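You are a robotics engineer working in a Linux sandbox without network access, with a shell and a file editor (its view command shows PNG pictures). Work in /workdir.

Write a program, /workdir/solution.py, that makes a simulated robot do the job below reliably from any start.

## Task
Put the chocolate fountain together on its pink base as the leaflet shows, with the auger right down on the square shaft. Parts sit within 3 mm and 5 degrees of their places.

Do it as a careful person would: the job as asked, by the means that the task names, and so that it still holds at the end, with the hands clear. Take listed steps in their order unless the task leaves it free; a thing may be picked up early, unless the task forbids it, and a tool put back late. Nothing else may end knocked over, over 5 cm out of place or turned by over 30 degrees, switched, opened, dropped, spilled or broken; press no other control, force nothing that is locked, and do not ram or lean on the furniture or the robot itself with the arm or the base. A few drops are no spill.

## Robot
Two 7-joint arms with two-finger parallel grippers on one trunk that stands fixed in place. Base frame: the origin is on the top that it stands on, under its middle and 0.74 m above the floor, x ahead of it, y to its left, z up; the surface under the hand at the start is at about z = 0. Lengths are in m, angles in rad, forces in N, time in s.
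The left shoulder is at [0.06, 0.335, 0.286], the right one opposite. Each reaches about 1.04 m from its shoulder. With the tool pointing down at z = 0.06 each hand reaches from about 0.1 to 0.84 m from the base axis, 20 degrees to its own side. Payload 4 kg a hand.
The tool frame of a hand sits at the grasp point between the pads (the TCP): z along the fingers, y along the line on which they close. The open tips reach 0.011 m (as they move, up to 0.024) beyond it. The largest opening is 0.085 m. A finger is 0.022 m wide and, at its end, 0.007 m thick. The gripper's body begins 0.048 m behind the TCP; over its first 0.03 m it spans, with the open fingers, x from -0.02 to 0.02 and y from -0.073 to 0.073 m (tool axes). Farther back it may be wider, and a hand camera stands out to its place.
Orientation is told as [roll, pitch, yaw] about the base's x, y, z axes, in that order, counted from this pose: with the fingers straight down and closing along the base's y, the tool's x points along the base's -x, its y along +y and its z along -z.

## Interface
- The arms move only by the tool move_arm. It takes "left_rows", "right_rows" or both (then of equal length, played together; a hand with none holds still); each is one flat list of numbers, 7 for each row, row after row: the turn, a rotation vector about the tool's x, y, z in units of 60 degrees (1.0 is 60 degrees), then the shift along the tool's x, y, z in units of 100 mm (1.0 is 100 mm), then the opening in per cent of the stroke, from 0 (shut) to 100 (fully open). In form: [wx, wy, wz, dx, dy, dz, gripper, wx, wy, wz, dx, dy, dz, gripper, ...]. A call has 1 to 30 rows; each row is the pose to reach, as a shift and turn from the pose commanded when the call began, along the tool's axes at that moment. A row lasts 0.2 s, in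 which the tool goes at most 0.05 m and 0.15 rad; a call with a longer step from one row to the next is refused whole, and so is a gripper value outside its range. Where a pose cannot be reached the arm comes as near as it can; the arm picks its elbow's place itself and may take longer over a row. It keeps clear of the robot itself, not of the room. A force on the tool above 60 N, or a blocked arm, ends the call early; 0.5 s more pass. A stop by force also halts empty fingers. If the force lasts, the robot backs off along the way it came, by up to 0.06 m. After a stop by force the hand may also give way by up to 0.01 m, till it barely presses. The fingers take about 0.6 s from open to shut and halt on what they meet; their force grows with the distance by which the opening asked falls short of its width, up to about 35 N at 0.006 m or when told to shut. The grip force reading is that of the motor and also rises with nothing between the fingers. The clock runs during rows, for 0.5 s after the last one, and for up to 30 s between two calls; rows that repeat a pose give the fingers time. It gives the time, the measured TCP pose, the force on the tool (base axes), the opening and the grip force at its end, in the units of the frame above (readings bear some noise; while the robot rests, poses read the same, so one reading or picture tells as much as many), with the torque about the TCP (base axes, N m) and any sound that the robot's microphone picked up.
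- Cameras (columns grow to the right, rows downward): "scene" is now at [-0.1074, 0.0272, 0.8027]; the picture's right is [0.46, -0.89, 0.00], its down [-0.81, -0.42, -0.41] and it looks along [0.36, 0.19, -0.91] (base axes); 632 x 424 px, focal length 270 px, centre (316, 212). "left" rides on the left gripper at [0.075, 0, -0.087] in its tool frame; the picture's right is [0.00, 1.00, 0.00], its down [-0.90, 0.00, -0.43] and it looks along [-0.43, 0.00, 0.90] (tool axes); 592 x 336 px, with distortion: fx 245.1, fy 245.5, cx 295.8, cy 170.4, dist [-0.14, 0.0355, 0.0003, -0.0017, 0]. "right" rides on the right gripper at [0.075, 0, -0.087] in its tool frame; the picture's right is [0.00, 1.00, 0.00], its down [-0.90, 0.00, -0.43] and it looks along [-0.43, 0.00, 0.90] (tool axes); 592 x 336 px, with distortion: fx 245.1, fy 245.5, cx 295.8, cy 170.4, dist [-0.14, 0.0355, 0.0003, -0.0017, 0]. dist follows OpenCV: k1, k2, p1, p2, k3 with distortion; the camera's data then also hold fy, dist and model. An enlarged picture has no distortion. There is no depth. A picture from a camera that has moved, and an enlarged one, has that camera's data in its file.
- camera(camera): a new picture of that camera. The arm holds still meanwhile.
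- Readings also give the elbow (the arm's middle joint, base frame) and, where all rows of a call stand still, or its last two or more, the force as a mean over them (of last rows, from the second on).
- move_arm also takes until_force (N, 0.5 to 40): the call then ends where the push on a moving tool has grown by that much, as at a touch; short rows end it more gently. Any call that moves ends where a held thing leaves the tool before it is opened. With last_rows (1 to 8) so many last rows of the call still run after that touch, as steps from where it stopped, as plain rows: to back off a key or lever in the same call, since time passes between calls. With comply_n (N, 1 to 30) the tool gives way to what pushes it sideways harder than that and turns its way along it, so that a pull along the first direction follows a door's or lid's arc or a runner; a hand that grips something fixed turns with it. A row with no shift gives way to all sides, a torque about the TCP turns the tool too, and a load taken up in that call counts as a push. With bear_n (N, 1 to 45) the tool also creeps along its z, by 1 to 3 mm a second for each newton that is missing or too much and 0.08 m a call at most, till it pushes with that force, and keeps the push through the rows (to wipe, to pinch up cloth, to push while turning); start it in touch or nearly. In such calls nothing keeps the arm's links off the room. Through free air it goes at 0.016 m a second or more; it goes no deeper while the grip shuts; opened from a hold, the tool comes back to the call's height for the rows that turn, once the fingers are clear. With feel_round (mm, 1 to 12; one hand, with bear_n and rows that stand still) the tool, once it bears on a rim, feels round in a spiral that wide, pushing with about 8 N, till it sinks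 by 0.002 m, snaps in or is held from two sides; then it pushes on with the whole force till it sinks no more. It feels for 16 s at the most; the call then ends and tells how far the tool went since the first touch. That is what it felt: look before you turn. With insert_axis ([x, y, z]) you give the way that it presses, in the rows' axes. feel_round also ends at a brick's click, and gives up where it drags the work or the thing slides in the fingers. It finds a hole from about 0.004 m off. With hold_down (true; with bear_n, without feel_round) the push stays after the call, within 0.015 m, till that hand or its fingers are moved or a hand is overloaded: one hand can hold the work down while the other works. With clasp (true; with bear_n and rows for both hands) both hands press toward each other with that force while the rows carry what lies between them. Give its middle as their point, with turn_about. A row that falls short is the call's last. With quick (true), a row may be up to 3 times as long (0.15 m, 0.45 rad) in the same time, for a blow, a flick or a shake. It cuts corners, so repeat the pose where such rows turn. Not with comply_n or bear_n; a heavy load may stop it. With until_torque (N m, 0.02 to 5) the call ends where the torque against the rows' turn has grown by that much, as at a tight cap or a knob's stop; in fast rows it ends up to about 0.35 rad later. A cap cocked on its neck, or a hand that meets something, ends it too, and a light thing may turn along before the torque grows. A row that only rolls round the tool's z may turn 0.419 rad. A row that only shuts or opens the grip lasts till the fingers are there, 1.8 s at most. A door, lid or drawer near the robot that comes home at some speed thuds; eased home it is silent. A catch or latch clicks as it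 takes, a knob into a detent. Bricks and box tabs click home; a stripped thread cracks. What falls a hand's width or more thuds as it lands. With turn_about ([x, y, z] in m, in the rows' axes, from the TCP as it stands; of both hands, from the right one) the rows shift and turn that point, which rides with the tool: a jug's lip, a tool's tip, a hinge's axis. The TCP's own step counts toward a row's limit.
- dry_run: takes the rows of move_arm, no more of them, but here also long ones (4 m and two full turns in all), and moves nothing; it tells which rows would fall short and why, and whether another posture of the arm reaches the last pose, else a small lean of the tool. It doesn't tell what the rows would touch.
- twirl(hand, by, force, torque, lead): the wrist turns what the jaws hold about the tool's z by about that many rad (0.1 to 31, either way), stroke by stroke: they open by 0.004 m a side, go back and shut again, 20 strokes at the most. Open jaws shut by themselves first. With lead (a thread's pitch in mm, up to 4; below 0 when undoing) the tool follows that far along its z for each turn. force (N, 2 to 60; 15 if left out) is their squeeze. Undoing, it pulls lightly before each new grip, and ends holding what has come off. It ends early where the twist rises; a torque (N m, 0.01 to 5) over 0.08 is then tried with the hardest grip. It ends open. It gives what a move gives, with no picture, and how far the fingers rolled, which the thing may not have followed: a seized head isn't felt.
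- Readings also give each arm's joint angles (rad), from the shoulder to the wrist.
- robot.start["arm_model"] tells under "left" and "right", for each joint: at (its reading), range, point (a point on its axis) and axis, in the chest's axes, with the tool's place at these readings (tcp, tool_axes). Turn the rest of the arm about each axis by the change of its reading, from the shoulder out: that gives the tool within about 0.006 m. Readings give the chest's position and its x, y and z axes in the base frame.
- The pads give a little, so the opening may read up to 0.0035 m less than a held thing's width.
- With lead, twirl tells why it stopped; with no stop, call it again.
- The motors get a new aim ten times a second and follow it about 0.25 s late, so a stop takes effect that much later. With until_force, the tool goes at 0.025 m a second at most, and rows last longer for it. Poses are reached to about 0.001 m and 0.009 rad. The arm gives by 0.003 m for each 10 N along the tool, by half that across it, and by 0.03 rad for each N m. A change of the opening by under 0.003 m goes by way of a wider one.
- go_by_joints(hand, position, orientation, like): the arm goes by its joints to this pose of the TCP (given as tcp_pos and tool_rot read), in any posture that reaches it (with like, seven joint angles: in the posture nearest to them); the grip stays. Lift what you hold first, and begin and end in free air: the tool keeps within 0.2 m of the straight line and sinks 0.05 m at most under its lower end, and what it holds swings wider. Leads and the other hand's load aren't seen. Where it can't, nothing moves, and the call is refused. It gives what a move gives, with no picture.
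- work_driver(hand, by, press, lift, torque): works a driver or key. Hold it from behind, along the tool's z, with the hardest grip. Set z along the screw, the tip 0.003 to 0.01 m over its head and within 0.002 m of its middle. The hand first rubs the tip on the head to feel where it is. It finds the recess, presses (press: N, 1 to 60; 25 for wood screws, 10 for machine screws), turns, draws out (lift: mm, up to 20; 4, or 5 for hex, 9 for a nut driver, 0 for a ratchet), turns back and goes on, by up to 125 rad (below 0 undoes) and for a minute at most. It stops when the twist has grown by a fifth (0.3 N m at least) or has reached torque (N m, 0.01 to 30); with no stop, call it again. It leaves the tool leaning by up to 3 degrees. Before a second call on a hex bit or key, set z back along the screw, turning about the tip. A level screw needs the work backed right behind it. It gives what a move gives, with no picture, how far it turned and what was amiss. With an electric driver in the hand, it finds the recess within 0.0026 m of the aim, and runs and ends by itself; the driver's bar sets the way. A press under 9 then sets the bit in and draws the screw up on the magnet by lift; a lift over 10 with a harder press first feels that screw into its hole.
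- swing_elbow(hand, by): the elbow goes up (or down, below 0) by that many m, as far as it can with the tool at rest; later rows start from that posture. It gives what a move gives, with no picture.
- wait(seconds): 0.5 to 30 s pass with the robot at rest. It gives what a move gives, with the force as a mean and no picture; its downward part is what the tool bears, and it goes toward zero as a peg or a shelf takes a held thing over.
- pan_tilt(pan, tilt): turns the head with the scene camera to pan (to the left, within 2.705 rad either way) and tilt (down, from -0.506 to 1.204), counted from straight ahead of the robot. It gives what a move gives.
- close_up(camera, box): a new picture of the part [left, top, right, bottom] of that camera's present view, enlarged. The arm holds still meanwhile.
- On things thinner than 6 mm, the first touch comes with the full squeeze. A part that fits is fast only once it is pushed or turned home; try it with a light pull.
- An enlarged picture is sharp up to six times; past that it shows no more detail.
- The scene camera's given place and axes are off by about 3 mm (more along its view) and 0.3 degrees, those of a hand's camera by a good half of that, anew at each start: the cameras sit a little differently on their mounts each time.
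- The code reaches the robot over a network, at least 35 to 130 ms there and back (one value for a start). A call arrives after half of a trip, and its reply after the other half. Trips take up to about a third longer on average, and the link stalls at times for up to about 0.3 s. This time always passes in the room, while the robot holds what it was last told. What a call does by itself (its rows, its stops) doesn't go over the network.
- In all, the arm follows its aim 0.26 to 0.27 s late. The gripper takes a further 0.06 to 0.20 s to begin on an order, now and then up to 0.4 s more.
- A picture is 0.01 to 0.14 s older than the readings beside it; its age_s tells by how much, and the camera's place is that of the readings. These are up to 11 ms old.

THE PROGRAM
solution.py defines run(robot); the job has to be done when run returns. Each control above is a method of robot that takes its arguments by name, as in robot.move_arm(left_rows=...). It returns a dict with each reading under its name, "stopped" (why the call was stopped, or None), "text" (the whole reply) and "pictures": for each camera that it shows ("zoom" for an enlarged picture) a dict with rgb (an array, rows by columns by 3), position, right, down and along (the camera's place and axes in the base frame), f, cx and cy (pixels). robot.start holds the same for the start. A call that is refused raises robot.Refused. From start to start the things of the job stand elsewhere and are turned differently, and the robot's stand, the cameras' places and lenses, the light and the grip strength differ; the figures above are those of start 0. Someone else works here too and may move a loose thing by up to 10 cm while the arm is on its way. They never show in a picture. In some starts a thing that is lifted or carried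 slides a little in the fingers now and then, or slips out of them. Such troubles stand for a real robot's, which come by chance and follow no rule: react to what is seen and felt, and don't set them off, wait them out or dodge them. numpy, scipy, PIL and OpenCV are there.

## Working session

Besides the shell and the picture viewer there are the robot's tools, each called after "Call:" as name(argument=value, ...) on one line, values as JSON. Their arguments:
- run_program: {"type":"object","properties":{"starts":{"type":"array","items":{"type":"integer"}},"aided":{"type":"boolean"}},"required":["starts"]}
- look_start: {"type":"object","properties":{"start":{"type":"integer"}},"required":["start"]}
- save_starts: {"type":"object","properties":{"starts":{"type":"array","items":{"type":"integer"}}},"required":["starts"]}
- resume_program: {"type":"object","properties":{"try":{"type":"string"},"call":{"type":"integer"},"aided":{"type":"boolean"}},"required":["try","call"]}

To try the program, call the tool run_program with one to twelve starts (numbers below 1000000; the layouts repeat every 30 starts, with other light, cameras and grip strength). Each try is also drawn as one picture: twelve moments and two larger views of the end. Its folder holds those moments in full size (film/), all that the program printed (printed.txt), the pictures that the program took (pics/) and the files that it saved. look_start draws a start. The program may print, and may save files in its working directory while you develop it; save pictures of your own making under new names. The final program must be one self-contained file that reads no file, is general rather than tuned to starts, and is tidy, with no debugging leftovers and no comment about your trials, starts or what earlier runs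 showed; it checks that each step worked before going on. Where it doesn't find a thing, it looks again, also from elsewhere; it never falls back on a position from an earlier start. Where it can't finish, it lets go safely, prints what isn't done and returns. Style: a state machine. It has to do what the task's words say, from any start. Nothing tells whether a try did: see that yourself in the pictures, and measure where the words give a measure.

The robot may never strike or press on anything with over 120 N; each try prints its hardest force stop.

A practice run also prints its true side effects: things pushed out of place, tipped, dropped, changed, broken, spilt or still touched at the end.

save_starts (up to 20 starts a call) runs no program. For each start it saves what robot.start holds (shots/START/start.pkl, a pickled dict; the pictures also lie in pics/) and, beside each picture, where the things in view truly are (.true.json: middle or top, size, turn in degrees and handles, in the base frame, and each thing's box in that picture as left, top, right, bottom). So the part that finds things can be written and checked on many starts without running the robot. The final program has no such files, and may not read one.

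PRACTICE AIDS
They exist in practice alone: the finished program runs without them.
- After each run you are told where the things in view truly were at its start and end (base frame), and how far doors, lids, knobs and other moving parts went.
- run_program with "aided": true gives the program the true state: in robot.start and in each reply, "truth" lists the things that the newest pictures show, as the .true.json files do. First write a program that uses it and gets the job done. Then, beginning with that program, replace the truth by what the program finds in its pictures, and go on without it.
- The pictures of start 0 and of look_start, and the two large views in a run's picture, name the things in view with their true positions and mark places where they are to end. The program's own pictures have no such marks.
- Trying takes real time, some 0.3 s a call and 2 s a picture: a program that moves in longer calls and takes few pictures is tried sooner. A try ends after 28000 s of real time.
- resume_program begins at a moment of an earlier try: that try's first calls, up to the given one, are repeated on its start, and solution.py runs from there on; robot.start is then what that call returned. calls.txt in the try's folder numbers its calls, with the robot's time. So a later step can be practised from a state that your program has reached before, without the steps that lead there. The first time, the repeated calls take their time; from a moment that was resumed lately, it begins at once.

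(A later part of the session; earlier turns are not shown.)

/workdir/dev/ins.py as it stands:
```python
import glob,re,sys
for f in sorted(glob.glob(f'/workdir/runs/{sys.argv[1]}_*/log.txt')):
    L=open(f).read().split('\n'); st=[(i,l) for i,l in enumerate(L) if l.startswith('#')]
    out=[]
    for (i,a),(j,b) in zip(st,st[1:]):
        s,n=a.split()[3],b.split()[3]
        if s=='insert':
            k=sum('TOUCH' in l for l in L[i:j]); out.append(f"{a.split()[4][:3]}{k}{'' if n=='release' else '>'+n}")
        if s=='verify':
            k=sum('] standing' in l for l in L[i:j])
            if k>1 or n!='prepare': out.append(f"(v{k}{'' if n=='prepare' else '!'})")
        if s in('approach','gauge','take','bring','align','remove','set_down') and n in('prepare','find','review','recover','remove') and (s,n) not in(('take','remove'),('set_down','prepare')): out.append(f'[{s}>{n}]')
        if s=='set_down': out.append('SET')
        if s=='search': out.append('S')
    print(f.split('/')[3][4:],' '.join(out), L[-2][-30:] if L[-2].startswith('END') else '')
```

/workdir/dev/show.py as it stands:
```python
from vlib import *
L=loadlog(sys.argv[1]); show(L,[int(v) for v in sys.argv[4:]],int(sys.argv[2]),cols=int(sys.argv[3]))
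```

Call:
run_program(starts=[72,76], aided=true)

```text
start 72: the program ran to its end; ended at 735 s after 282 calls; force stops 0; side effects: none; picture: runs/031_start72/film.png
truly, at the start (base frame, m): fountain base middle [0.243, -0.105, 0.042], turned -94.0 degrees; fountain basin middle [0.274, 0.108, 0.018], turned 94.0 degrees; fountain auger middle [0.154, 0.25, 0.083], turned -118.0 degrees; fountain tower middle [0.403, 0.251, 0.078], turned -70.0 degrees; large fountain tier middle [0.29, -0.269, 0.018], turned -94.0 degrees; middle fountain tier middle [0.163, -0.432, 0.016], turned -105.0 degrees; small fountain tier middle [0.459, -0.377, 0.015], turned -7.0 degrees; fountain crown middle [0.194, 0.358, 0.014], turned -105.0 degrees; auger stabiliser middle [0.407, -0.048, 0.017], turned 11.0 degrees; leaflet middle [0.582, -0.085, 0.133], turned -80.0 degrees
truly, at the end (base frame, m): fountain base middle [0.243, -0.105, 0.042], turned -94.0 degrees; fountain basin middle [0.243, -0.106, 0.074], turned 123.0 degrees; fountain auger middle [0.243, -0.106, 0.152], turned -91.0 degrees; fountain tower middle [0.243, -0.106, 0.138], turned 17.0 degrees; large fountain tier middle [0.243, -0.106, 0.118], turned -75.0 degrees; middle fountain tier middle [0.243, -0.106, 0.154], turned -123.0 degrees; small fountain tier middle [0.242, -0.106, 0.187], turned 63.0 degrees; fountain crown middle [0.243, -0.107, 0.219], turned -78.0 degrees; auger stabiliser middle [0.244, -0.107, 0.235], turned 24.0 degrees
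The fountain is together.
done 8 real 0 inj 0

start 76: the program ran to its end; ended at 1406 s after 546 calls; force stops 0; side effects: none; picture: runs/031_start76/film.png
truly, at the start (base frame, m): fountain base middle [0.451, 0.1, 0.042], turned 177.0 degrees; fountain basin middle [0.399, -0.14, 0.018], turned 159.0 degrees; fountain auger middle [0.388, -0.367, 0.083], turned 114.0 degrees; fountain tower middle [0.478, -0.329, 0.078], turned 138.0 degrees; large fountain tier middle [0.435, 0.271, 0.018], turned -65.0 degrees; middle fountain tier middle [0.233, 0.337, 0.016], turned 162.0 degrees; small fountain tier middle [0.475, 0.551, 0.015], turned 2.0 degrees; fountain crown middle [0.3, -0.297, 0.014], turned 115.0 degrees; auger stabiliser middle [0.462, 0.466, 0.017], turned 83.0 degrees; leaflet middle [0.165, 0.034, 0.133], turned 91.0 degrees
truly, at the end (base frame, m): fountain base middle [0.451, 0.1, 0.042], turned 177.0 degrees; fountain basin middle [0.451, 0.1, 0.074], turned -171.0 degrees; fountain auger middle [0.452, 0.1, 0.152], turned 89.0 degrees; fountain tower middle [0.452, 0.1, 0.138], turned -65.0 degrees; large fountain tier middle [0.452, 0.101, 0.118], turned -53.0 degrees; middle fountain tier middle [0.452, 0.101, 0.154], turned -172.0 degrees; small fountain tier middle [0.452, 0.101, 0.187], turned -59.0 degrees; fountain crown middle [0.451, 0.1, 0.219], turned 89.0 degrees; auger stabiliser middle [0.451, 0.099, 0.235], turned 19.0 degrees
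The fountain is together.
done 8 real 5 inj 0
```

```bash
cd /workdir; python dev/ins.py 031; grep -n "REAL DROP\|MOVED\|plan " runs/031_start76/log.txt | cut -c1-200; cat runs/031_start76/printed.txt | tail -5
```

```text
start72 S bas1 aug2 tow1 lar1 mid2 sma1 cro1 sta1 04 pics cpu 196.88233956800002
start76 bas1 aug2 [bring>recover] [approach>prepare] [approach>find] SET tow1 lar4 (v4) [bring>recover] mid1 sma1 [bring>recover] [bring>recover] cro1 [bring>recover] sta1 02 pics cpu 485.72405297899996
46:   plan basin  at6 slack30 right cost 3.14 tilt 0
70:   plan auger  at103 slack30 right cost 3.54 tilt 0
97:   plan tower  at131 slack30 right cost 3.48 tilt 14
107:   #131 !! REAL DROP tower bring [ 540.6  -214.05   21.52] y1 l0.4
116:   plan tower ASIDE at79 slack24 left cost 0.44 tilt 60
119:   !! MOVED tower [0.564, -0.148, 0.026] -> [0.549, -0.075, 0.026] 90
120:   !! MOVED tower [0.549, -0.075, 0.026] -> [0.546, -0.067, 0.025] 90
123:   plan tower ASIDE at42 slack24 left cost 0.58 tilt 51
130:   plan tower ASIDE at79 slack24 right cost 0.70 tilt 66
147:   plan tower  at131 slack30 right cost 3.86 tilt 11
177:   plan large tier  at24 slack30 left cost 5.51 tilt 58
227:   plan middle tier  at22 slack30 left cost 4.14 tilt 55
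237:   #317 !! REAL DROP middle tier bring [396.33 319.58  25.38] y-108 l0.4
245:   plan middle tier  at22 slack30 right cost 4.35 tilt 55
278:   plan small tier  at18 slack30 left cost 3.91 tilt 0
305:   plan crown  at12 slack30 right cost 3.75 tilt 28
315:   #416 !! REAL DROP crown bring [ 419.02 -222.4    20.95] y-39 l0.3
323:   plan crown  at12 slack30 right cost 3.72 tilt 14
333:   #445 !! REAL DROP crown bring [557.25 -39.79  99.32] y133 l0.3
341:   plan crown  at12 slack30 right cost 3.38 tilt 0
367:   plan stabiliser  at18 slack30 left cost 2.86 tilt 0
377:   #504 !! REAL DROP stabiliser bring [599.34 193.37  92.66] y151 l0.3
385:   plan stabiliser  at18 slack30 left cost 4.04 tilt 1
The fountain is together.
done 8 real 5 inj 0
```

View /workdir/runs/031_start76/film.png

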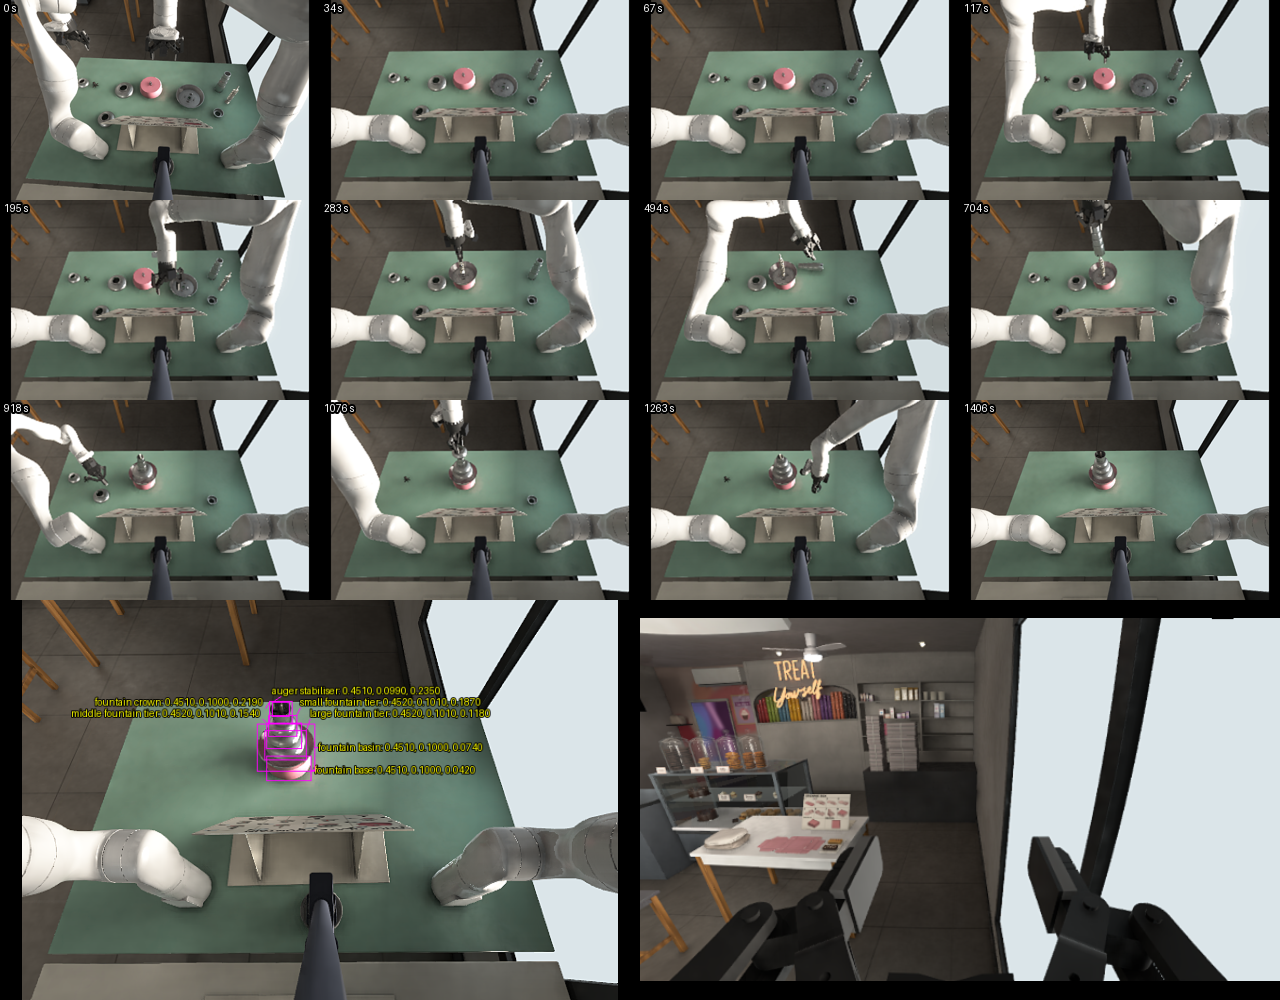

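```bash
cd /workdir; sed -n '104,147p;177,227p' runs/031_start76/log.txt | cut -c1-210
```

```text
   [51] standing scene basin m0.83 c0.85 r0.56 dz-1.6 [450.34 100.84  56.39] y9 l0.0 T[451, 101, 74] z56 y-171 l0
   #130 move_arm right t333 F[-0.4  0.   0.3] M[0.   0.01 0.03] o34.6 [ 477.31 -329.21    0.19] y-22 l0.0 
#130 t333 cpu133 bring tower right
   #131 !! REAL DROP tower bring [ 540.6  -214.05   21.52] y1 l0.4
#131 t338 cpu134 recover tower right
#133 t342 cpu134 review tower right
   [52] standing scene basin m0.83 c0.85 r0.48 dz-1.6 [450.26 100.88  56.39] y9 l0.0 T[451, 101, 74] z56 y-171 l0
   [53] standing scene auger m0.44 c1.00 r0.46 dz0.2 [449.93 100.39  69.41] y70 l0.0 T[451, 100, 152] z69 y89 l0
#139 t347 cpu138 find tower right
   scan scene left: ['tower'] ['tower 0.34 [137.48 385.19  77.5 ]', 'tower 0.81 [ 566.41 -147.29   24.7 ]', 'tower 0.79 [ 566.98 -147.55   24.7 ]']
   [54, 55, 56] rummage tower lead 0.81 [ 566.41 -147.29   24.7 ] m0.58 c1.00 mid [ 562.83 -147.58   25.37] l90 T[564, -148, 26] z1 y154 l90
#152 t393 cpu182 prepare tower right
   plan tower ASIDE at79 slack24 left cost 0.44 tilt 60
#153 t393 cpu214 approach tower left
   [57] refit left tower m0.50 c1.00 r0.37 dz0.0 [ 526.83 -218.61   26.94] y21 l91.8 T[564, -148, 26] z1 y154 l90
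   !! MOVED tower [0.564, -0.148, 0.026] -> [0.549, -0.075, 0.026] 90
   !! MOVED tower [0.549, -0.075, 0.026] -> [0.546, -0.067, 0.025] 90
   #162 move_arm left t463 F[-0.4 -0.9  0.5] M[0.01 0.01 0.01] o69.2 [ 535.83 -193.15   67.63] y21 l91.7 ["stopped in row 9 (left hand): TOUCH"]
#163 t464 cpu215 prepare tower left
   plan tower ASIDE at42 slack24 left cost 0.58 tilt 51
#164 t464 cpu244 approach tower left
   [58] refit left tower NONE m0.03 c1.00 r0.00 dz0.0 [ 526.82 -218.39   26.95] y21 l91.8 T[546, -67, 25] z-9 y-4 l90
#169 t506 cpu244 find tower left
   scan scene left: ['tower'] ['tower 0.34 [137.43 385.35  77.5 ]', 'tower 0.81 [545.57 -66.37  24.7 ]']
   [59, 60, 61] rummage tower lead 0.81 [545.57 -66.37  24.7 ] m0.57 c1.00 mid [545.12 -66.92  25.8 ] l91 T[546, -67, 25] z-9 y-4 l90
#185 t550 cpu285 prepare tower left
   plan tower ASIDE at79 slack24 right cost 0.70 tilt 66
#186 t550 cpu321 approach tower right
   [62] refit right tower m0.58 c1.00 r0.35 dz0.0 [ 541.2  -144.22   26.28] y-108 l90.7 T[546, -67, 25] z-9 y-4 l90
   [63] refit right tower m0.58 c1.00 r0.31 dz0.0 [ 540.87 -143.31   27.84] y-108 l90.7 T[546, -67, 25] z-9 y-4 l90
#194 t612 cpu322 take tower right
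   #195 move_arm right t613 F[-1.  -0.6 -0.7] M[ 0.03  0.02 -0.05] o44.8 [ 539.83 -143.34   27.98] y-108 l90.7 
#195 t613 cpu322 remove tower right
   [64] held right tower SLIDESEARCH m0.58 c0.82 r0.29 dz-0.8 [ 552.01 -114.81  124.41] y-105 l90.6 T[557, -39, 125] z91 y-3 l90
   nominal [ 430.36 -139.87   49.67] y-72 l0.2 mid [ 430.09 -139.87  127.17] T[432, -140, 126] z48 y-30 l0 o44.4
#201 t635 cpu327 set_down tower right
   [65] held right tower SLIDESEARCH m0.44 c0.84 r0.15 dz-1.4 [ 428.35 -136.96   48.96] y-71 l0.2 T[432, -140, 126] z48 y-30 l0
   #203 move_arm right t638 F[-0.5 -0.2 -2.6] M[-0.02 -0.01  0.01] o44.4 [ 427.54 -137.57   15.06] y-71 l0.2 
   #204 move_arm right t642 F[0.  0.9 0.2] M[-0.02 -0.01  0.  ] o44.4 [ 428.8  -137.86    0.53] y-71 l0.3 ["stopped in row 15 (right hand): TOUCH"]
   #205 move_arm right t643 F[-0.6  0.5 -0.6] M[0.04 0.   0.01] o69.2 [ 428.72 -137.91    0.53] y-71 l0.3 
   #206 move_arm right t646 F[0.1 1.2 0.3] M[-0.01 -0.05 -0.05] o69.2 [ 470.7  -207.76   36.83] y-71 l0.3 
   [66] standing right tower m0.55 c1.00 r0.37 dz-0.3 [ 431.36 -142.09   -0.27] y42 l0.0 T[432, -141, 78] z0 y-30 l0
#207 t646 cpu329 prepare tower right
   plan tower  at131 slack30 right cost 3.86 tilt 11
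   plan large tier  at24 slack30 left cost 5.51 tilt 58
#239 t745 cpu356 gauge large tier left
   [74] standing left tower m0.61 c0.98 r0.30 dz0.1 [450.47  99.1   59.7 ] y-82 l0.0 T[452, 100, 138] z60 y-64 l0
#244 t758 cpu359 approach large tier left
   [75] standing left large tier m0.81 c1.00 r0.00 dz2.4 [433.87 270.25   0.16] y102 l0.0 T[435, 271, 18] z0 y-65 l0
   [76] standing left large tier m0.76 c1.00 r0.00 dz1.4 [434.11 270.13   0.2 ] y102 l0.0 T[435, 271, 18] z0 y-65 l0
#255 t782 cpu360 take large tier left
   [77] standing scene basin m0.84 c0.79 r0.43 dz-1.4 [450.66 100.45  56.41] y-80 l0.0 T[451, 100, 74] z56 y-171 l0
   #257 move_arm left t786 F[-0.3 -0.2  0.5] M[-0.03 -0.02  0.  ] o52.9 [434.03 270.64   0.39] y102 l0.0 
#257 t786 cpu362 bring large tier left
   nominal [449.09  98.68 250.4 ] y114 l0.1 mid [449.12  98.71 267.9 ] T[449, 99, 268] z250 y-53 l0 o52.9
#259 t797 cpu364 align large tier left
   [78] held left large tier SLIDESEARCH m0.71 c0.99 r0.00 dz2.1 [447.68  98.81 250.45] y114 l0.1 T[449, 100, 268] z250 y-53 l0
   [79] standing scene basin m0.85 c0.79 r0.41 dz-1.5 [450.56 100.44  56.41] y-80 l0.0 T[451, 100, 74] z56 y-171 l0
#261 t797 cpu366 insert large tier left
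   #262 move_arm left t800 F[ 0.3  0.9 -0.9] M[ 0.05 -0.01  0.  ] o52.9 [450.7   99.14 249.37] y114 l0.3 
   #263 move_arm left t802 F[ 0.4  0.5 -0.7] M[-0.03  0.02  0.  ] o52.9 [451.53 100.22 242.55] y114 l0.2 
   #264 move_arm left t803 F[ 0.4  0.6 -1.3] M[ 0.01 -0.04  0.04] o52.9 [450.51  99.13 242.36] y114 l0.3 
   #265 move_arm left t809 F[ 0.3 -0.1 -1.8] M[0.02 0.   0.03] o52.9 [450.8   98.04 212.17] y114 l0.3 
   #266 move_arm left t810 F[-0.8 -0.3 -0.1] M[ 0.02  0.   -0.01] o52.9 [450.71  99.13 212.16] y114 l0.3 
   #267 move_arm left t815 F[-0.4 -0.7 -0.9] M[0.02 0.03 0.01] o52.9 [449.7   99.94 181.77] y114 l0.3 
   #268 move_arm left t816 F[-1.2 -0.6 -0.7] M[-0.01 -0.02  0.02] o52.9 [450.78  99.94 181.67] y114 l0.3 
   #269 move_arm left t817 F[ 0.3 -0.1 -0.5] M[ 0.04 -0.03  0.02] o52.9 [450.83  98.82 182.45] y114 l0.2 
   #270 move_arm left t822 F[ 0.   0.4 -0.2] M[-0.01 -0.01 -0.01] o52.9 [451.1   97.84 152.27] y114 l0.3 
   #271 move_arm left t823 F[-0.5 -0.3 -0.5] M[-0.02  0.    0.01] o52.9 [449.81  98.73 152.36] y114 l0.3 
   #272 move_arm left t824 F[-0.8  0.1 -0.3] M[-0.01 -0.01  0.01] o52.9 [449.81  98.53 152.36] y114 l0.3 
   #273 move_arm left t825 F[ 0.5  0.3 -1.1] M[0.01 0.02 0.  ] o52.9 [450.98  99.64 151.87] y114 l0.3 
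   #274 move_arm left t829 F[-0.1  0.7  1.1] M[ 0.04  0.02 -0.01] o52.9 [452.7  100.24 135.37] y114 l0.3 ["stopped in row 17 (left hand): TOUCH"]
   #275 move_arm left t830 F[-0.9 -0.5 -1.4] M[0.04 0.   0.  ] o52.9 [451.43 100.32 138.25] y114 l0.2 
   #276 move_arm left t831 F[ 0.6  0.  -0.4] M[-0.03  0.02 -0.03] o52.9 [450.28  99.04 137.87] y114 l0.3 
   #277 move_arm left t832 F[-0.7  0.5 -1. ] M[0.01 0.   0.03] o52.9 [450.93  98.82 135.15] y114 l0.2 ["stopped in row 6 (left hand): TOUCH"]
   #278 move_arm left t834 F[-0.4  0.2 -1.2] M[-0.02 -0.01  0.01] o52.9 [450.83  99.72 140.65] y114 l0.2 
   #279 move_arm left t834 F[ 0.3 -0.4 -0.6] M[-0.05 -0.02 -0.05] o52.9 [450.78  98.14 140.37] y114 l0.3 
   #280 move_arm left t835 F[-0.2  0.1 -0.9] M[ 0.   -0.01  0.02] o52.9 [453.08  99.14 139.97] y114 l0.3 
   #281 move_arm left t836 F[-0.2 -0.7 -1. ] M[-0.03  0.    0.03] o52.9 [451.7   97.93 140.75] y114 l0.2 
   #282 move_arm left t838 F[-0.2 -0.9  0.7] M[-0.01  0.04 -0.01] o52.9 [451.6   98.24 135.37] y114 l0.3 ["stopped in row 7 (left hand): TOUCH"]
   #283 move_arm left t839 F[ 0.3  0.5 -0.7] M[-0.03  0.    0.01] o52.9 [451.73  98.52 138.35] y114 l0.2 
   #284 move_arm left t840 F[ 0.1  0.3 -0.3] M[-0.02  0.01  0.01] o52.9 [451.23 100.52 138.85] y114 l0.2 
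   #285 move_arm left t844 F[-0.3  0.  -0.4] M[ 0.04 -0.02  0.  ] o52.9 [450.5  101.24 117.07] y114 l0.3 
   #286 move_arm left t845 F[-0.9 -0.5 -0.6] M[0.02 0.03 0.  ] o52.9 [452.04 100.15 116.37] y114 l0.3 
   #287 move_arm left t846 F[-1.7 -0.5 -1.7] M[ 0.02  0.   -0.01] o52.9 [452.1  100.14 116.17] y114 l0.3 
   #288 move_arm left t847 F[-0.9  0.6 -0.7] M[ 0.   -0.01  0.01] o52.9 [450.9   99.23 116.25] y114 l0.2 
   #289 move_arm left t851 F[-0.3 -0.3  0.9] M[-0.02 -0.01  0.  ] o52.9 [450.71  99.98 100.56] y114 l0.2 ["stopped in row 17 (left hand): TOUCH"]
#289 t851 cpu366 release large tier left
#291 t854 cpu366 verify large tier left
   [80] standing left large tier m0.49 c0.66 r0.00 dz1.4 [451.12 101.28 100.03] y114 l0.0 T[452, 100, 118] z100 y-53 l0
   [81] standing left large tier NONE m0.86 c0.16 r0.00 dz0.0 [451.49  97.41  97.13] y114 l0.0 T[452, 100, 118] z100 y-53 l0
   [82] standing left large tier NONE m0.93 c0.16 r0.00 dz0.0 [451.2   99.68 101.43] y114 l0.0 T[452, 100, 118] z100 y-53 l0
   [83] standing left large tier m0.56 c0.57 r0.00 dz2.8 [450.42  98.55 100.06] y114 l0.0 T[452, 100, 118] z100 y-53 l0
#303 t888 cpu371 prepare large tier left
   plan middle tier  at22 slack30 left cost 4.14 tilt 55
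```

```bash
cd /workdir/dev; python show.py 031_start76 600 2 80 81 82 83; cat ../src/c_vision.py
```

```text
# ---------------------------------------------------------------- pictures

def camera_pose(data):
    return frame(data["position"], turn(turn_of(np.column_stack([data["right"], data["down"], data["along"]]))))


class View:
    """A camera's geometry, corrected by what is known of its mount's error."""

    def __init__(self, data, given, mount):
        self.size = np.array(data["rgb"].shape[1::-1])
        self.focal = np.array([data["f"], data.get("fy", data["f"])], float)
        self.centre = np.array([data["cx"], data["cy"]]) - 0.5
        self.lens, self.given = data.get("dist"), given
        self.set_mount(mount)

    def set_mount(self, mount):
        self.pose = self.given @ frame(mount[:3], turn(mount[3:]))
        self.eye = self.pose[:3, 3]

    def project(self, points):
        seen = (points - self.eye) @ self.pose[:3, :3]
        flat = seen[..., :2] / np.maximum(seen[..., 2:], 1e-3)
        if self.lens is not None:
            k1, k2, p1, p2 = self.lens[:4]
            flat = np.clip(flat, -3, 3)
            x, y, r2 = flat[..., 0], flat[..., 1], (flat ** 2).sum(-1)
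            flat = flat * (1 + k1 * r2 + k2 * r2 ** 2)[..., None] + np.stack(
                [2 * p1 * x * y + p2 * (r2 + 2 * x * x), 2 * p2 * x * y + p1 * (r2 + 2 * y * y)], -1)
        return self.centre + self.focal * flat

    def trace(self, poses, points, ways):
        """The pixels of a thing's edge points, and the edges' normals there."""
        pixels = self.project(carry(poses, points))
        return pixels, unit(self.project(carry(poses, points + ways * 0.1 * MM)) - pixels)[..., ::-1] * (-1, 1)

    def shows(self, points, border=3):
        pixels = self.project(points)
        return ((pixels >= border) & (pixels < self.size - border)).all(-1)

    def faces(self, points):
        return (points - self.eye) @ self.pose[:3, 2] > 0.03

    def grain(self, point):
        """How much of the world one pixel spans at a point."""
        return max((point - self.eye) @ self.pose[:3, 2], 0.02) / self.focal[0]


class Picture(View):
    def __init__(self, data, mount):
        super().__init__(data, camera_pose(data), mount)
        self.tones = cv2.GaussianBlur(np.log(data["rgb"].astype(np.float32) + 20), (0, 0), 0.7)
        green = cv2.GaussianBlur(np.log(data["rgb"] + np.float32(8)) @ np.float32((-0.7, 1, -0.3)), (0, 0), 1)
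        self.hue = green - np.percentile(green, 90)
        self.green = np.clip((self.hue + 0.14) / 0.08, 0, 1)
        self.novel, self.unknown = np.ones_like(green), 1 - self.green

    def table_at(self, points):
        """How much the picture looks like the green table at these points, from 0 to 1."""
        return lookup(self.green, *np.moveaxis(self.project(points), -1, 0))

    def cover(self, *things):
        """A mask of the pixels within the outline of some convex things, each given by its points."""
        mask = np.zeros(self.green.shape, np.uint8)
        for points in filter(len, things):
            cv2.fillConvexPoly(mask, cv2.convexHull(np.clip(self.project(points), -9000, 9000).astype(np.int32)), 1)
        return mask

    def sample(self, image, pixels):
        pixels = pixels.astype(np.float32)
        return cv2.remap(image, pixels[..., 0], pixels[..., 1], cv2.INTER_LINEAR, borderMode=cv2.BORDER_REPLICATE)


def edge_field(tones, blur):
    """Each pixel's edge as a complex number: its sureness, at twice the angle of its normal."""
    slope = (cv2.Sobel(tones, cv2.CV_32F, 1, 0) + 1j * cv2.Sobel(tones, cv2.CV_32F, 0, 1)) / 8
    doubled = (slope * slope).mean(-1)
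    doubled /= abs(doubled) + 0.015 ** 2
    return cv2.GaussianBlur(doubled.real, (0, 0), blur) + 1j * cv2.GaussianBlur(doubled.imag, (0, 0), blur)


class Edges:
    """A picture's edges, on a coarser scale."""

    def __init__(self, picture, shrink, blur):
        self.shrink = min(1.0, shrink)
        tones, novel = (cv2.resize(image, None, fx=self.shrink, fy=self.shrink, interpolation=cv2.INTER_AREA)
                        for image in (picture.tones, picture.novel))
        self.field = np.pad((edge_field(tones, blur) * novel ** 2)[1:-1, 1:-1], 1)

    def agreement(self, pixels, normals):
        """From 1 where an edge with that normal runs through the pixel, to -1 where one runs across."""
        pixels = (pixels + 0.5) * self.shrink - 0.5
        return (lookup(self.field, pixels[..., 0], pixels[..., 1]) * (normals[..., 0] - 1j * normals[..., 1]) ** 2).real


@dataclass
class Fit:
    """A part's pose in a picture, and the edge points (in the part's frame) that bear it out."""
    picture: Picture
    pose: np.ndarray
    match: float = 0.0
    cover: float = 0.0
    rib_match: float = 0.0
    points: np.ndarray = None
    normals: np.ndarray = None
    pixels: np.ndarray = None
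    rise: float = 0.0

    def sound(self):
        return self.match > 0.36 and self.cover > 0.25

    def worth(self):
        """The match, discounted where little of the part is in view."""
        return self.match * min(1.0, self.cover / 0.6) ** 0.5

    def misses(self, pose):
        return ((self.picture.project(carry(pose, self.points)) - self.pixels) * self.normals).sum(-1)


class Fitter:
    """Fits one part to one picture. hidden(points, eye) tells what other things cover."""

    def __init__(self, picture, part, pose, hidden):
        self.picture, self.part, self.hidden = picture, part, hidden
        self.grain = picture.grain(part.middle(pose))
        self.edges = Edges(picture, self.grain / (0.5 * MM), 0.7)

    def outline(self, pose, step):
        """The visible edge points, their normals in the picture, which are ribs, and the share in view."""
        points, ways, ribbed = self.part.edges(local(pose, self.picture.eye)[0], step)
        placed = carry(pose, points)
        seen = self.picture.shows(placed) & ~self.hidden(placed, self.picture.eye)
        return points[seen], self.picture.trace(pose, points[seen], ways[seen])[1], ribbed[seen], seen.mean()

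    def best_of(self, pose, changes, ribs_only=False):
        """Of the poses pose @ changes, the one whose edges agree best with the picture, and its score."""
        points, normals, ribbed, _ = self.outline(pose, max(2 * MM, self.part.radius / 12) if not ribs_only else MM)
        if ribs_only:
            points, normals = points[ribbed], normals[ribbed]
        scores = self.edges.agreement(self.picture.project(carry(pose @ changes, points)), normals).sum(-1) / (len(points) + 10)
        return scores.max(), pose @ changes[scores.argmax()]

    def search(self, pose, reach, turns=1, depth=0.0):
        """The best pose on a grid across the part's axis and to some depth along it, in so many turns about it."""
        step = max(0.7 * MM, self.grain)
        across, along = (np.arange(-(span // size), span // size + 1) * size for span, size in ((reach, step), (depth, 2 * step)))
        grid = upright(*(v.ravel() for v in np.meshgrid(across, across, along)))
        tries = [self.best_of(pose @ upright(0, 0, 0, k * self.part.period / turns), grid) for k in range(turns)]
        return max(tries, key=lambda found: found[0])[1]

    def search_turn(self, pose, turns=30):
        tries = [self.best_of(pose @ upright(0, 0, 0, yaw), np.eye(4)[None], True)
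                 for yaw in np.arange(turns) * self.part.period / turns]
        return max(tries, key=lambda found: found[0])[1]

    def edge_offsets(self, pixels, normals, reach):
        """How far along each normal the likeliest edge lies (pixels), and whether there is one."""
        span = int(reach * 1.5) + 2
        ticks = np.arange(-span - 1, span + 2.0)
        strip = sum(self.picture.sample(self.picture.tones, pixels[:, None] + ticks[:, None] * normals[:, None]
                                        + side * normals[:, None, ::-1] * (1, -1)) for side in (-1.5, 0, 1.5)) / 3
        slope = np.sqrt(((strip[:, 2:] - strip[:, :-2]) ** 2).mean(-1)) / 2
        before, here, after = slope[:, :-2], slope[:, 1:-1], slope[:, 2:]
        peak = (here > before) & (here >= after) & (here > 0.012) & (here > 0.2 * slope.max(1, keepdims=True))
        offset = ticks[2:-2] + 0.5 * (after - before) / np.maximum(2 * here - before - after, 1e-6)
        merit = peak * here / (here + 0.03) * np.exp(-0.5 * (offset / reach) ** 2)
        choice = np.arange(len(pixels)), merit.argmax(1)
        return offset[choice], merit[choice] > 0.02

    def lay_out(self, pose, ribs):
        self.points, self.normals, self.ribbed, self.cover = self.outline(pose, max(MM, 2 * self.grain))
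        self.used = ~self.ribbed | ribs
        return self.used.sum() >= 20

    def pull(self, poses, reach):
        """For each laid-out point at the first pose: the offset of its edge, how the other poses move it, and its reach."""
        reach = max(reach / self.grain, 1.0)
        pixels = self.picture.project(carry(poses, self.points))
        offsets, found = self.edge_offsets(pixels[0], self.normals, reach)
        moves = ((pixels[1:] - pixels[0]) * self.normals).sum(-1).T
        return offsets[found & self.used], moves[found & self.used], np.full((found & self.used).sum(), reach)

    def judge(self, pose):
        pixels = self.picture.project(carry(pose, self.points))
        offsets, found = self.edge_offsets(pixels, self.normals, max(0.3 * MM / self.grain, 1.0))
        good = found & (abs(offsets) < max(0.35 * MM / self.grain, 0.8))
        sure, kept = good * np.clip(self.edges.agreement(pixels, self.normals) * 3, 0, 1), good & self.used
        return Fit(self.picture, pose, sure[self.used].mean(), self.cover, sure[self.ribbed].sum() / (self.ribbed.sum() + 5),
                   self.points[kept], self.normals[kept], (pixels + offsets[:, None] * self.normals)[kept])

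    def standing(self, pose, reach):
        """Fits the part as standing on the plane of the pose, within reach of it."""
        slim = self.part in SLIM
        found = self.search(self.search(pose, reach, 6 if slim else 1), 0.002, 12 if slim else 1, 0.003 * (self.part is not AUGER))
        fit = refine([self], found, (0.01, 0.01, 0.001, 0, 0, 0.5 * slim), slim)
        if fit.sound() and self.part.ribs and not slim:
            ribbed = refine([self], self.search_turn(fit.pose), (0, 0, 0, 0, 0, 0.1), True)
            fit.points = carry(np.linalg.inv(ribbed.pose) @ fit.pose, fit.points)
            fit.pose, fit.rib_match = ribbed.pose, ribbed.rib_match
        if fit.sound():
            sight = carry(fit.pose, fit.points).mean(0) - self.picture.eye
            fit.rise = (fit.pose - pose)[:3, 3] @ pose[:3, 2]
            fit.pose = shifted(fit.pose, -fit.rise * sight * (sight @ pose[:3, 2]) / ((sight @ pose[:3, 2]) ** 2 + 0.02 * sight @ sight))
        return fit


def refine(fitters, pose, slack, ribs, reaches=(1.2, 1.0, 0.7, 0.5, 0.4, 0.3)):
    """Draws a part's model onto the edges of some pictures. slack: how freely it may shift and turn about its middle."""
    slack, change, half = np.array(slack, float), np.zeros(6), upright(0, 0, fitters[0].part.height / 2)
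    free = np.flatnonzero(slack)
    stiffness, nudges = np.diag(slack[free] ** -2.0), np.vstack([np.zeros(6), 1e-5 * np.eye(6)[free]])

    def changed(change):
        return pose @ half @ frame(change[..., :3], turn(change[..., 3:])) @ np.linalg.inv(half)

    for index, reach in enumerate(reaches):
        if index % 3 == 0:
            seeing = [fitter for fitter in fitters if fitter.lay_out(changed(change), ribs)]
            if not seeing:
                return Fit(fitters[0].picture, pose)
        offsets, moves, widths = map(np.concatenate, zip(*(fitter.pull(changed(change + nudges), reach * MM) for fitter in seeing)))
        slopes, step = moves / 1e-5, np.zeros(len(free))
        for _ in range(4):
            weights = 0.25 / (1 + (2 * (offsets - slopes @ step) / widths) ** 2) ** 2
            step = np.linalg.solve(slopes.T * weights @ slopes + stiffness, slopes.T @ (weights * offsets) - stiffness @ change[free])
        change[free] += step
    fits = [fitter.judge(changed(change)) for fitter in seeing]
    covers = [fit.cover for fit in fits]
    return replace(fits[0], match=np.average([fit.match for fit in fits], weights=covers), cover=sum(covers) / len(fitters))


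def tumbled(fitters, pose, shift, swing):
    """Fits a part that may lie anyhow, about so far and by about such an angle from a pose."""
    slim = fitters[0].part in SLIM
    return refine(fitters, pose, (shift, shift, shift, swing, swing, 0.5 * slim), slim, (3, 3, 2.5, 2, 2, 1.5, 1.5, 1.2, 1, 0.7, 0.5, 0.3))
```

View /workdir/pics/a.png

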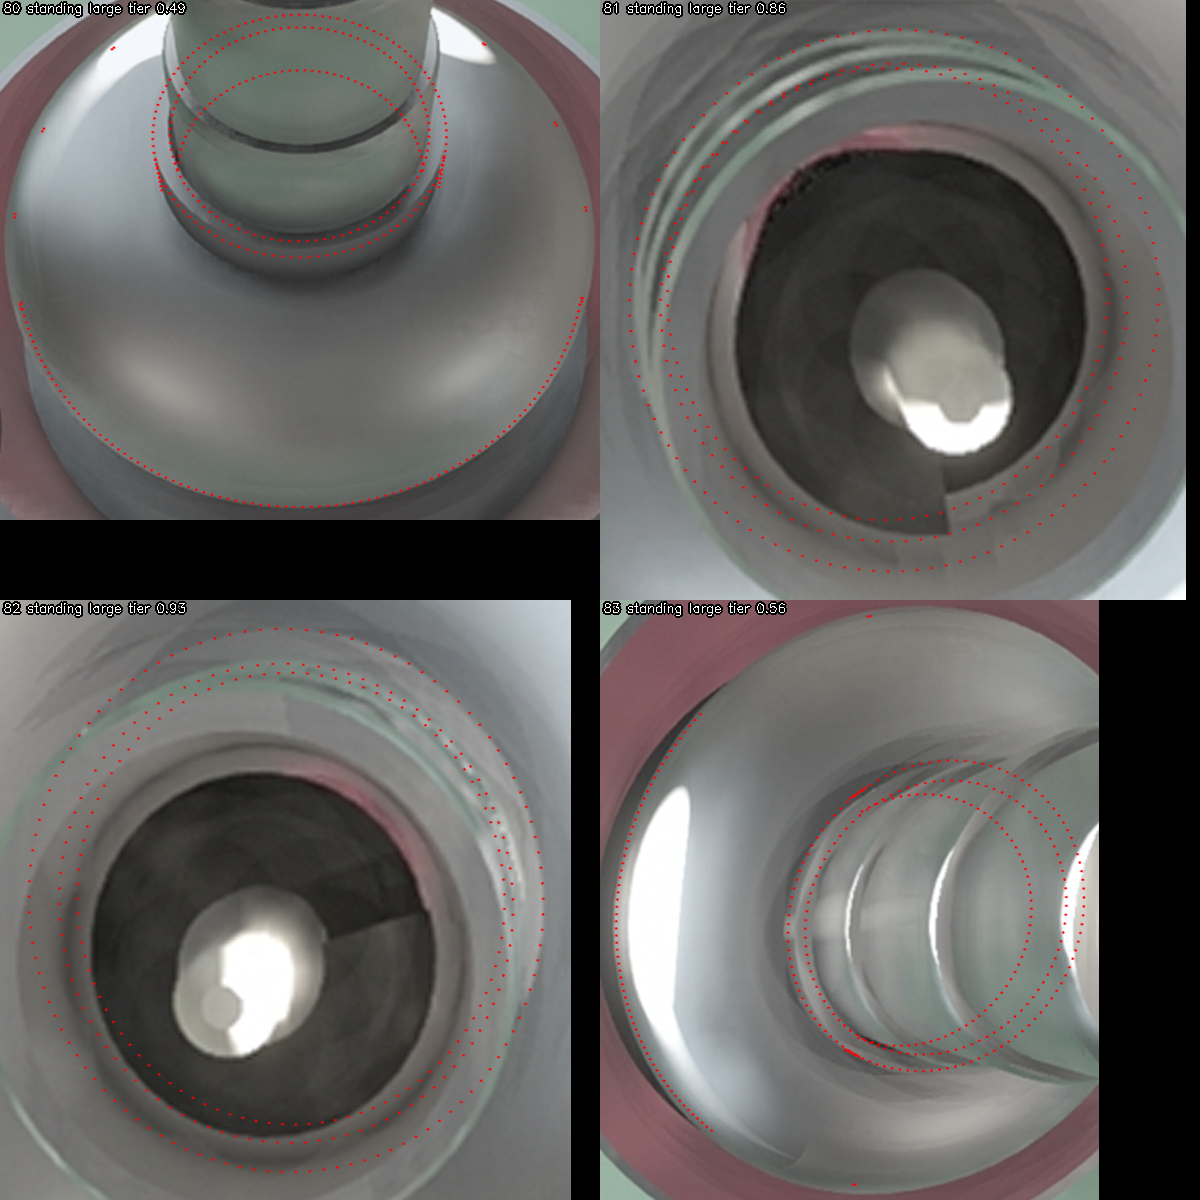

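```bash
cd /workdir; ls pics | head -50; ls runs | head -30; ls runs/002*/pics 2>/dev/null | head; cat src/g_find.py
```

```text
a.png
b.png
f_auger.png
f_base.png
f_basin.png
f_crown.png
f_large.png
f_middle.png
f_small.png
f_stabiliser.png
f_tower.png
002_start0
003_start0
004_start0
005_start0
005_start11
006_start6
006_start9
007_start6
008_start0
009_start0
010_start17
010_start7
011_start17
011_start7
012_start0
012_start11
013_start0
013_start11
013_start32
013_start35
013_start39
013_start4
013_start63
013_start66
013_start70
013_start8
014_start39
015_start39
016_start39
017_start39
000_left.json
000_left.png
000_right.json
000_right.png
000_scene.json
000_scene.png
001_zoom.json
001_zoom.png
002_zoom.json
002_zoom.png
# ---------------------------------------------------------------- finding things

RANDOM = np.random.default_rng(1)
PINK = -0.34


def grid(low, high, step):
    """Points on the table top between two corners."""
    x, y = np.meshgrid(*(np.arange(start, end + 1e-9, step) for start, end in zip(low, high)))
    return np.stack([x.ravel(), y.ravel(), np.zeros(x.size)], -1)


def find_table(picture):
    """The table's two ends and its far edge."""
    places = grid((0.0, -1.0), (0.9, 1.0), 0.01)
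    green = places[(picture.table_at(places) > 0.5) & picture.shows(places)]
    if len(green) < 1500:
        return None
    ys, along = np.unique(green[:, 1].round(2), return_counts=True)
    xs, across = np.unique(green[:, 0].round(2), return_counts=True)
    return (ys[along > 12].min(), ys[along > 12].max()), xs[across > 20].max()


def find_leaflet(picture, room):
    """The pose of the leaflet's stand, from the outline of its board and of its floor plate."""
    front, top, back = room.LEAFLET[:3] * (0, 1, 1)
    side, share = np.array([0.21, 0, 0]), np.linspace(0.06, 0.94, 7)[:, None]
    points, ways, outward = [], [], []
    for end in (top, back):
        rise = unit(end - front)
        for start, stop, out in ((front - side, front + side, -rise), (end - side, end + side, rise),
                                 (front - side, end - side, -unit(side)), (front + side, end + side, unit(side))):
            points += list(start + share * (stop - start))
            ways += [unit(stop - start)] * len(share)
            outward += [out] * len(share)
    points, ways, outward = map(np.array, (points, ways, outward))

    def ranked(poses, width):
        contrast = picture.table_at(carry(poses, points + width * outward)) - picture.table_at(carry(poses, points - width * outward))
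        edges = Edges(picture, 1, 0.5 + width / 0.008).agreement(*picture.trace(poses, points, ways))
        scores = (contrast + edges).mean(-1)
        return poses[np.argsort(-scores)], scores.max()

    places = grid((0.05, room.ends[0] + 0.1), (room.far, room.ends[1] - 0.1), 0.015)
    places = places[picture.table_at(places) < 0.5]
    poses = upright(places[:, :1], places[:, 1:2], 0, np.arange(0, 360, 5) * DEG).reshape(-1, 4, 4)
    poses = poses[picture.table_at(carry(poses, grid((-0.18, -0.07), (0.18, 0.07), 0.07))).mean(-1) < 0.15]
    if not len(poses):
        return None
    ticks = np.linspace(-1, 1, 7)
    nudges = upright(*(v.ravel() for v in np.meshgrid(ticks * 0.01, ticks * 0.01, 0, ticks * 3 * DEG)))
    poses, score = ranked((ranked(poses, 0.016)[0][:12, None] @ nudges).reshape(-1, 4, 4), 0.006)
    return poses[0] if score > 0.4 else None


@lru_cache(None)
def template(part, slant, spin, distance):
    """A part's edges for an eye on the x side, and points just inside and just outside its outline."""
    points, ways, ribbed = part.edges(polar(distance * np.sin(slant), spin, distance * np.cos(slant) + part.height / 2), 2.5 * MM)
    points, ways = points @ about_z(spin), ways @ about_z(spin)
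    outward = polar(1, np.linspace(0, 2 * np.pi, 16, endpoint=False), 0) @ turn((0, slant, 0)).T
    rim = points[(outward @ points.T).argmax(1)]
    rim, outward = np.vstack([rim, (rim + np.roll(rim, 1, 0)) / 2]), np.vstack([outward, outward])
    kept = [np.flatnonzero(~ribbed)] + [np.flatnonzero(ribbed)] * (part in SLIM)
    kept = np.concatenate([some[np.linspace(0, len(some) - 1, min(len(some), 90 // len(kept))).astype(int)] for some in kept])
    inner = polar(0.004, np.arange(12) * 2.4, np.linspace(0.1, 0.8, 12) * part.height) if part in SLIM else rim - 0.005 * outward
    return points[kept], ways[kept], inner, rim + 0.005 * outward


def spot(picture, part, poses, grain=1.5 * MM):
    """How well the part would explain the picture in each of some poses."""
    middles, scores = part.middle(poses), np.zeros(len(poses))
    if not len(poses):
        return scores
    edges = Edges(picture, picture.grain(middles.mean(0)) / grain, 0.8)
    brightness = picture.tones.mean(-1)
    sights = ((picture.eye - middles)[:, None] @ poses[:, :3, :3])[:, 0]
    distance = 2 ** np.round(np.log2(np.linalg.norm(sights, axis=1).mean()))
    spins = np.arctan2(sights[:, 1], sights[:, 0])
    aspects = 6 * np.rint(np.arccos(unit(sights)[:, 2]) / 0.08) + (np.rint(6 * spins / part.period) % 6 if part in SLIM else 0)
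    for aspect in np.unique(aspects):
        points, ways, inner, outer = template(part, aspect // 6 * 0.08, aspect % 6 * part.period / 6, distance)
        alike = np.flatnonzero(aspects == aspect)
        for chosen in np.array_split(alike, len(alike) // 500 + 1):
            facing = poses[chosen] @ upright(0, 0, 0, spins[chosen])
            within, without = (np.moveaxis(picture.project(carry(facing, v)), -1, 0) for v in (inner, outer))
            agreement = edges.agreement(*picture.trace(facing, points, ways)).mean(1)
            if part is STABILISER:
                agreement += np.clip(lookup(brightness, *without).mean(1) - lookup(brightness, *within).mean(1), 0, 0.6)
            if part is BASE:
                agreement *= np.clip(1 + 5 * (PINK - lookup(picture.hue, *within).mean(1)), 0, 1)
            filled, alone = 1 - lookup(picture.green, *within).mean(1), lookup(picture.green, *without).mean(1)
            scores[chosen] = (agreement + 0.3 * filled) * (0.4 + 0.6 * alone)
    return scores


def peaks(part, poses, scores, count, spacing):
    """The best poses that differ from each other by some spacing, and their scores."""
    best = np.argsort(-scores)[:5000]
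    marks, found = np.hstack([part.middle(poses[best]), poses[best, :3, 2] * part.size]), []
    while len(found) < count and len(best):
        found.append(best[0])
        far = np.linalg.norm(marks - marks[0], axis=1) > spacing
        best, marks = best[far], marks[far]
    return poses[found], scores[found]


def leaning(leans):
    """Axes that lean by these angles, turned at random about the vertical and about themselves."""
    yaws, spins = RANDOM.uniform(0, 2 * np.pi, (2, len(leans)))
    return about_z(yaws) @ turn(np.outer(leans, (0, 1, 0))) @ about_z(spins)


def on_table(picture, part, places, leans):
    """Poses of a part at rest on the table that would cover those places where the picture shows something unknown."""
    middles = places + UP * min(part.radius, part.height / 2)
    middles = middles[picture.shows(middles, 8)]
    core = middles[:, None] + polar(part.radius * np.linspace(0.2, 0.7, 5), np.arange(5) * 2.4, 0)
    middles = middles[lookup(picture.unknown, *np.moveaxis(picture.project(core), -1, 0)).mean(1) > 0.15]
    if not len(middles):
        return np.zeros((0, 4, 4))
    counts = [min(len(middles) * (1 + int(500 * part.height * np.sin(lean * DEG) ** 2)), 60000) for lean in leans]
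    axes = leaning(np.repeat(leans, counts) * DEG)
    middles = np.resize(RANDOM.permutation(middles), (len(axes), 3))
    sights = picture.eye - middles
    return part.placed(middles + sights * ((part.stature(axes) - middles[:, 2]) / sights[:, 2])[:, None], axes)


def strewn(part, centre, reach, heights, count=60000):
    """Random poses of a part that has fallen within reach of a centre, its lowest point between two heights."""
    leans = np.where(RANDOM.random(count) < 0.3, RANDOM.choice(RESTS.get(part, FLAT), count) * DEG, np.arccos(RANDOM.uniform(-1, 1, count)))
    axes = leaning(leans)
    around = polar(reach * RANDOM.random(count) ** 0.7, RANDOM.uniform(0, 2 * np.pi, count), RANDOM.uniform(*heights, count) + part.stature(axes))
    return part.placed(centre * (1, 1, 0) + around, axes)


def settled(part, pose):
    """The pose at rest on the table if the given one is nearly that, else the given one."""
    changes = np.array(RESTS.get(part, FLAT)) * DEG - lean_of(pose)
    change = changes[abs(changes).argmin()]
    if abs(change) > 6 * DEG or part.lowest(pose) > 0.006:
        return pose
    axes = turn(unit(np.cross(UP, pose[:3, 2])) * change) @ pose[:3, :3]
    return part.placed(np.append(part.middle(pose)[:2], part.stature(axes)), axes)


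def scatter(part, poses, count, spread, loose):
    """Each pose and so many others near it: in any way if the part is loose, else only along the table."""
    poses = np.repeat(poses, count, 0)
    shares = RANDOM.random((len(poses), 1)) ** 0.7 * (np.arange(len(poses)) % count > 0)[:, None]
    shifts, swings, spins = shares * RANDOM.normal(0, spread, (3, len(poses), 3))
    axes = turn(swings / part.size * (loose, loose, 1)) @ poses[:, :3, :3] @ about_z(spins[:, 0] * part.period / 0.012)
    return part.placed(part.middle(poses) + shifts * (1, 1, loose), axes)


def home_in(pictures, part, poses, loose):
    """The few poses, near the given ones, that explain some pictures best, and their scores."""
    for grain, kept in ((3, 80), (2.5, 50), (2, 25), (1.2, 10), (1, 6)):
        poses, scores = peaks(part, poses, np.mean([spot(picture, part, poses, grain * MM) for picture in pictures], 0), kept, 0.012)
        if grain > 1 and len(poses):
            poses = scatter(part, poses, 130, 1.3 * grain * MM, loose)
    return poses, scores
```

```bash
cd /workdir; ls runs/002_start0/pics runs/003_start0/pics runs/004_start0/pics | grep png | head -60; cat dev/sheet.py
```

```text
000_left.png
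000_right.png
000_scene.png
001_zoom.png
002_zoom.png
003_zoom.png
004_zoom.png
005_zoom.png
006_zoom.png
007_zoom.png
000_left.png
000_right.png
000_scene.png
000_left.png
000_right.png
000_scene.png
003_scene.png
004_zoom.png
005_zoom.png
006_zoom.png
007_zoom.png
008_zoom.png
009_zoom.png
016_right.png
017_zoom.png
018_zoom.png
019_zoom.png
020_zoom.png
025_left.png
026_zoom.png
027_zoom.png
028_zoom.png
import sys,cv2,numpy as np
def sheet(files,out,cols=2,scale=1.0):
    ims=[cv2.imread(f) if isinstance(f,str) else f for f in files]
    ims=[cv2.resize(i,None,fx=scale,fy=scale,interpolation=cv2.INTER_AREA if scale<1 else cv2.INTER_CUBIC) for i in ims]
    h=max(i.shape[0] for i in ims);w=max(i.shape[1] for i in ims)
    rows=(len(ims)+cols-1)//cols
    S=np.zeros((rows*h,cols*w,3),np.uint8)
    for k,i in enumerate(ims):
        S[k//cols*h:k//cols*h+i.shape[0],k%cols*w:k%cols*w+i.shape[1]]=i
        if isinstance(files[k],str): cv2.putText(S,files[k][-26:],(k%cols*w+3,k//cols*h+12),0,0.4,(0,255,255),1)
    cv2.imwrite(out,S)
if __name__=='__main__':
    sheet(sys.argv[4:],sys.argv[1],int(sys.argv[2]),float(sys.argv[3]))
```

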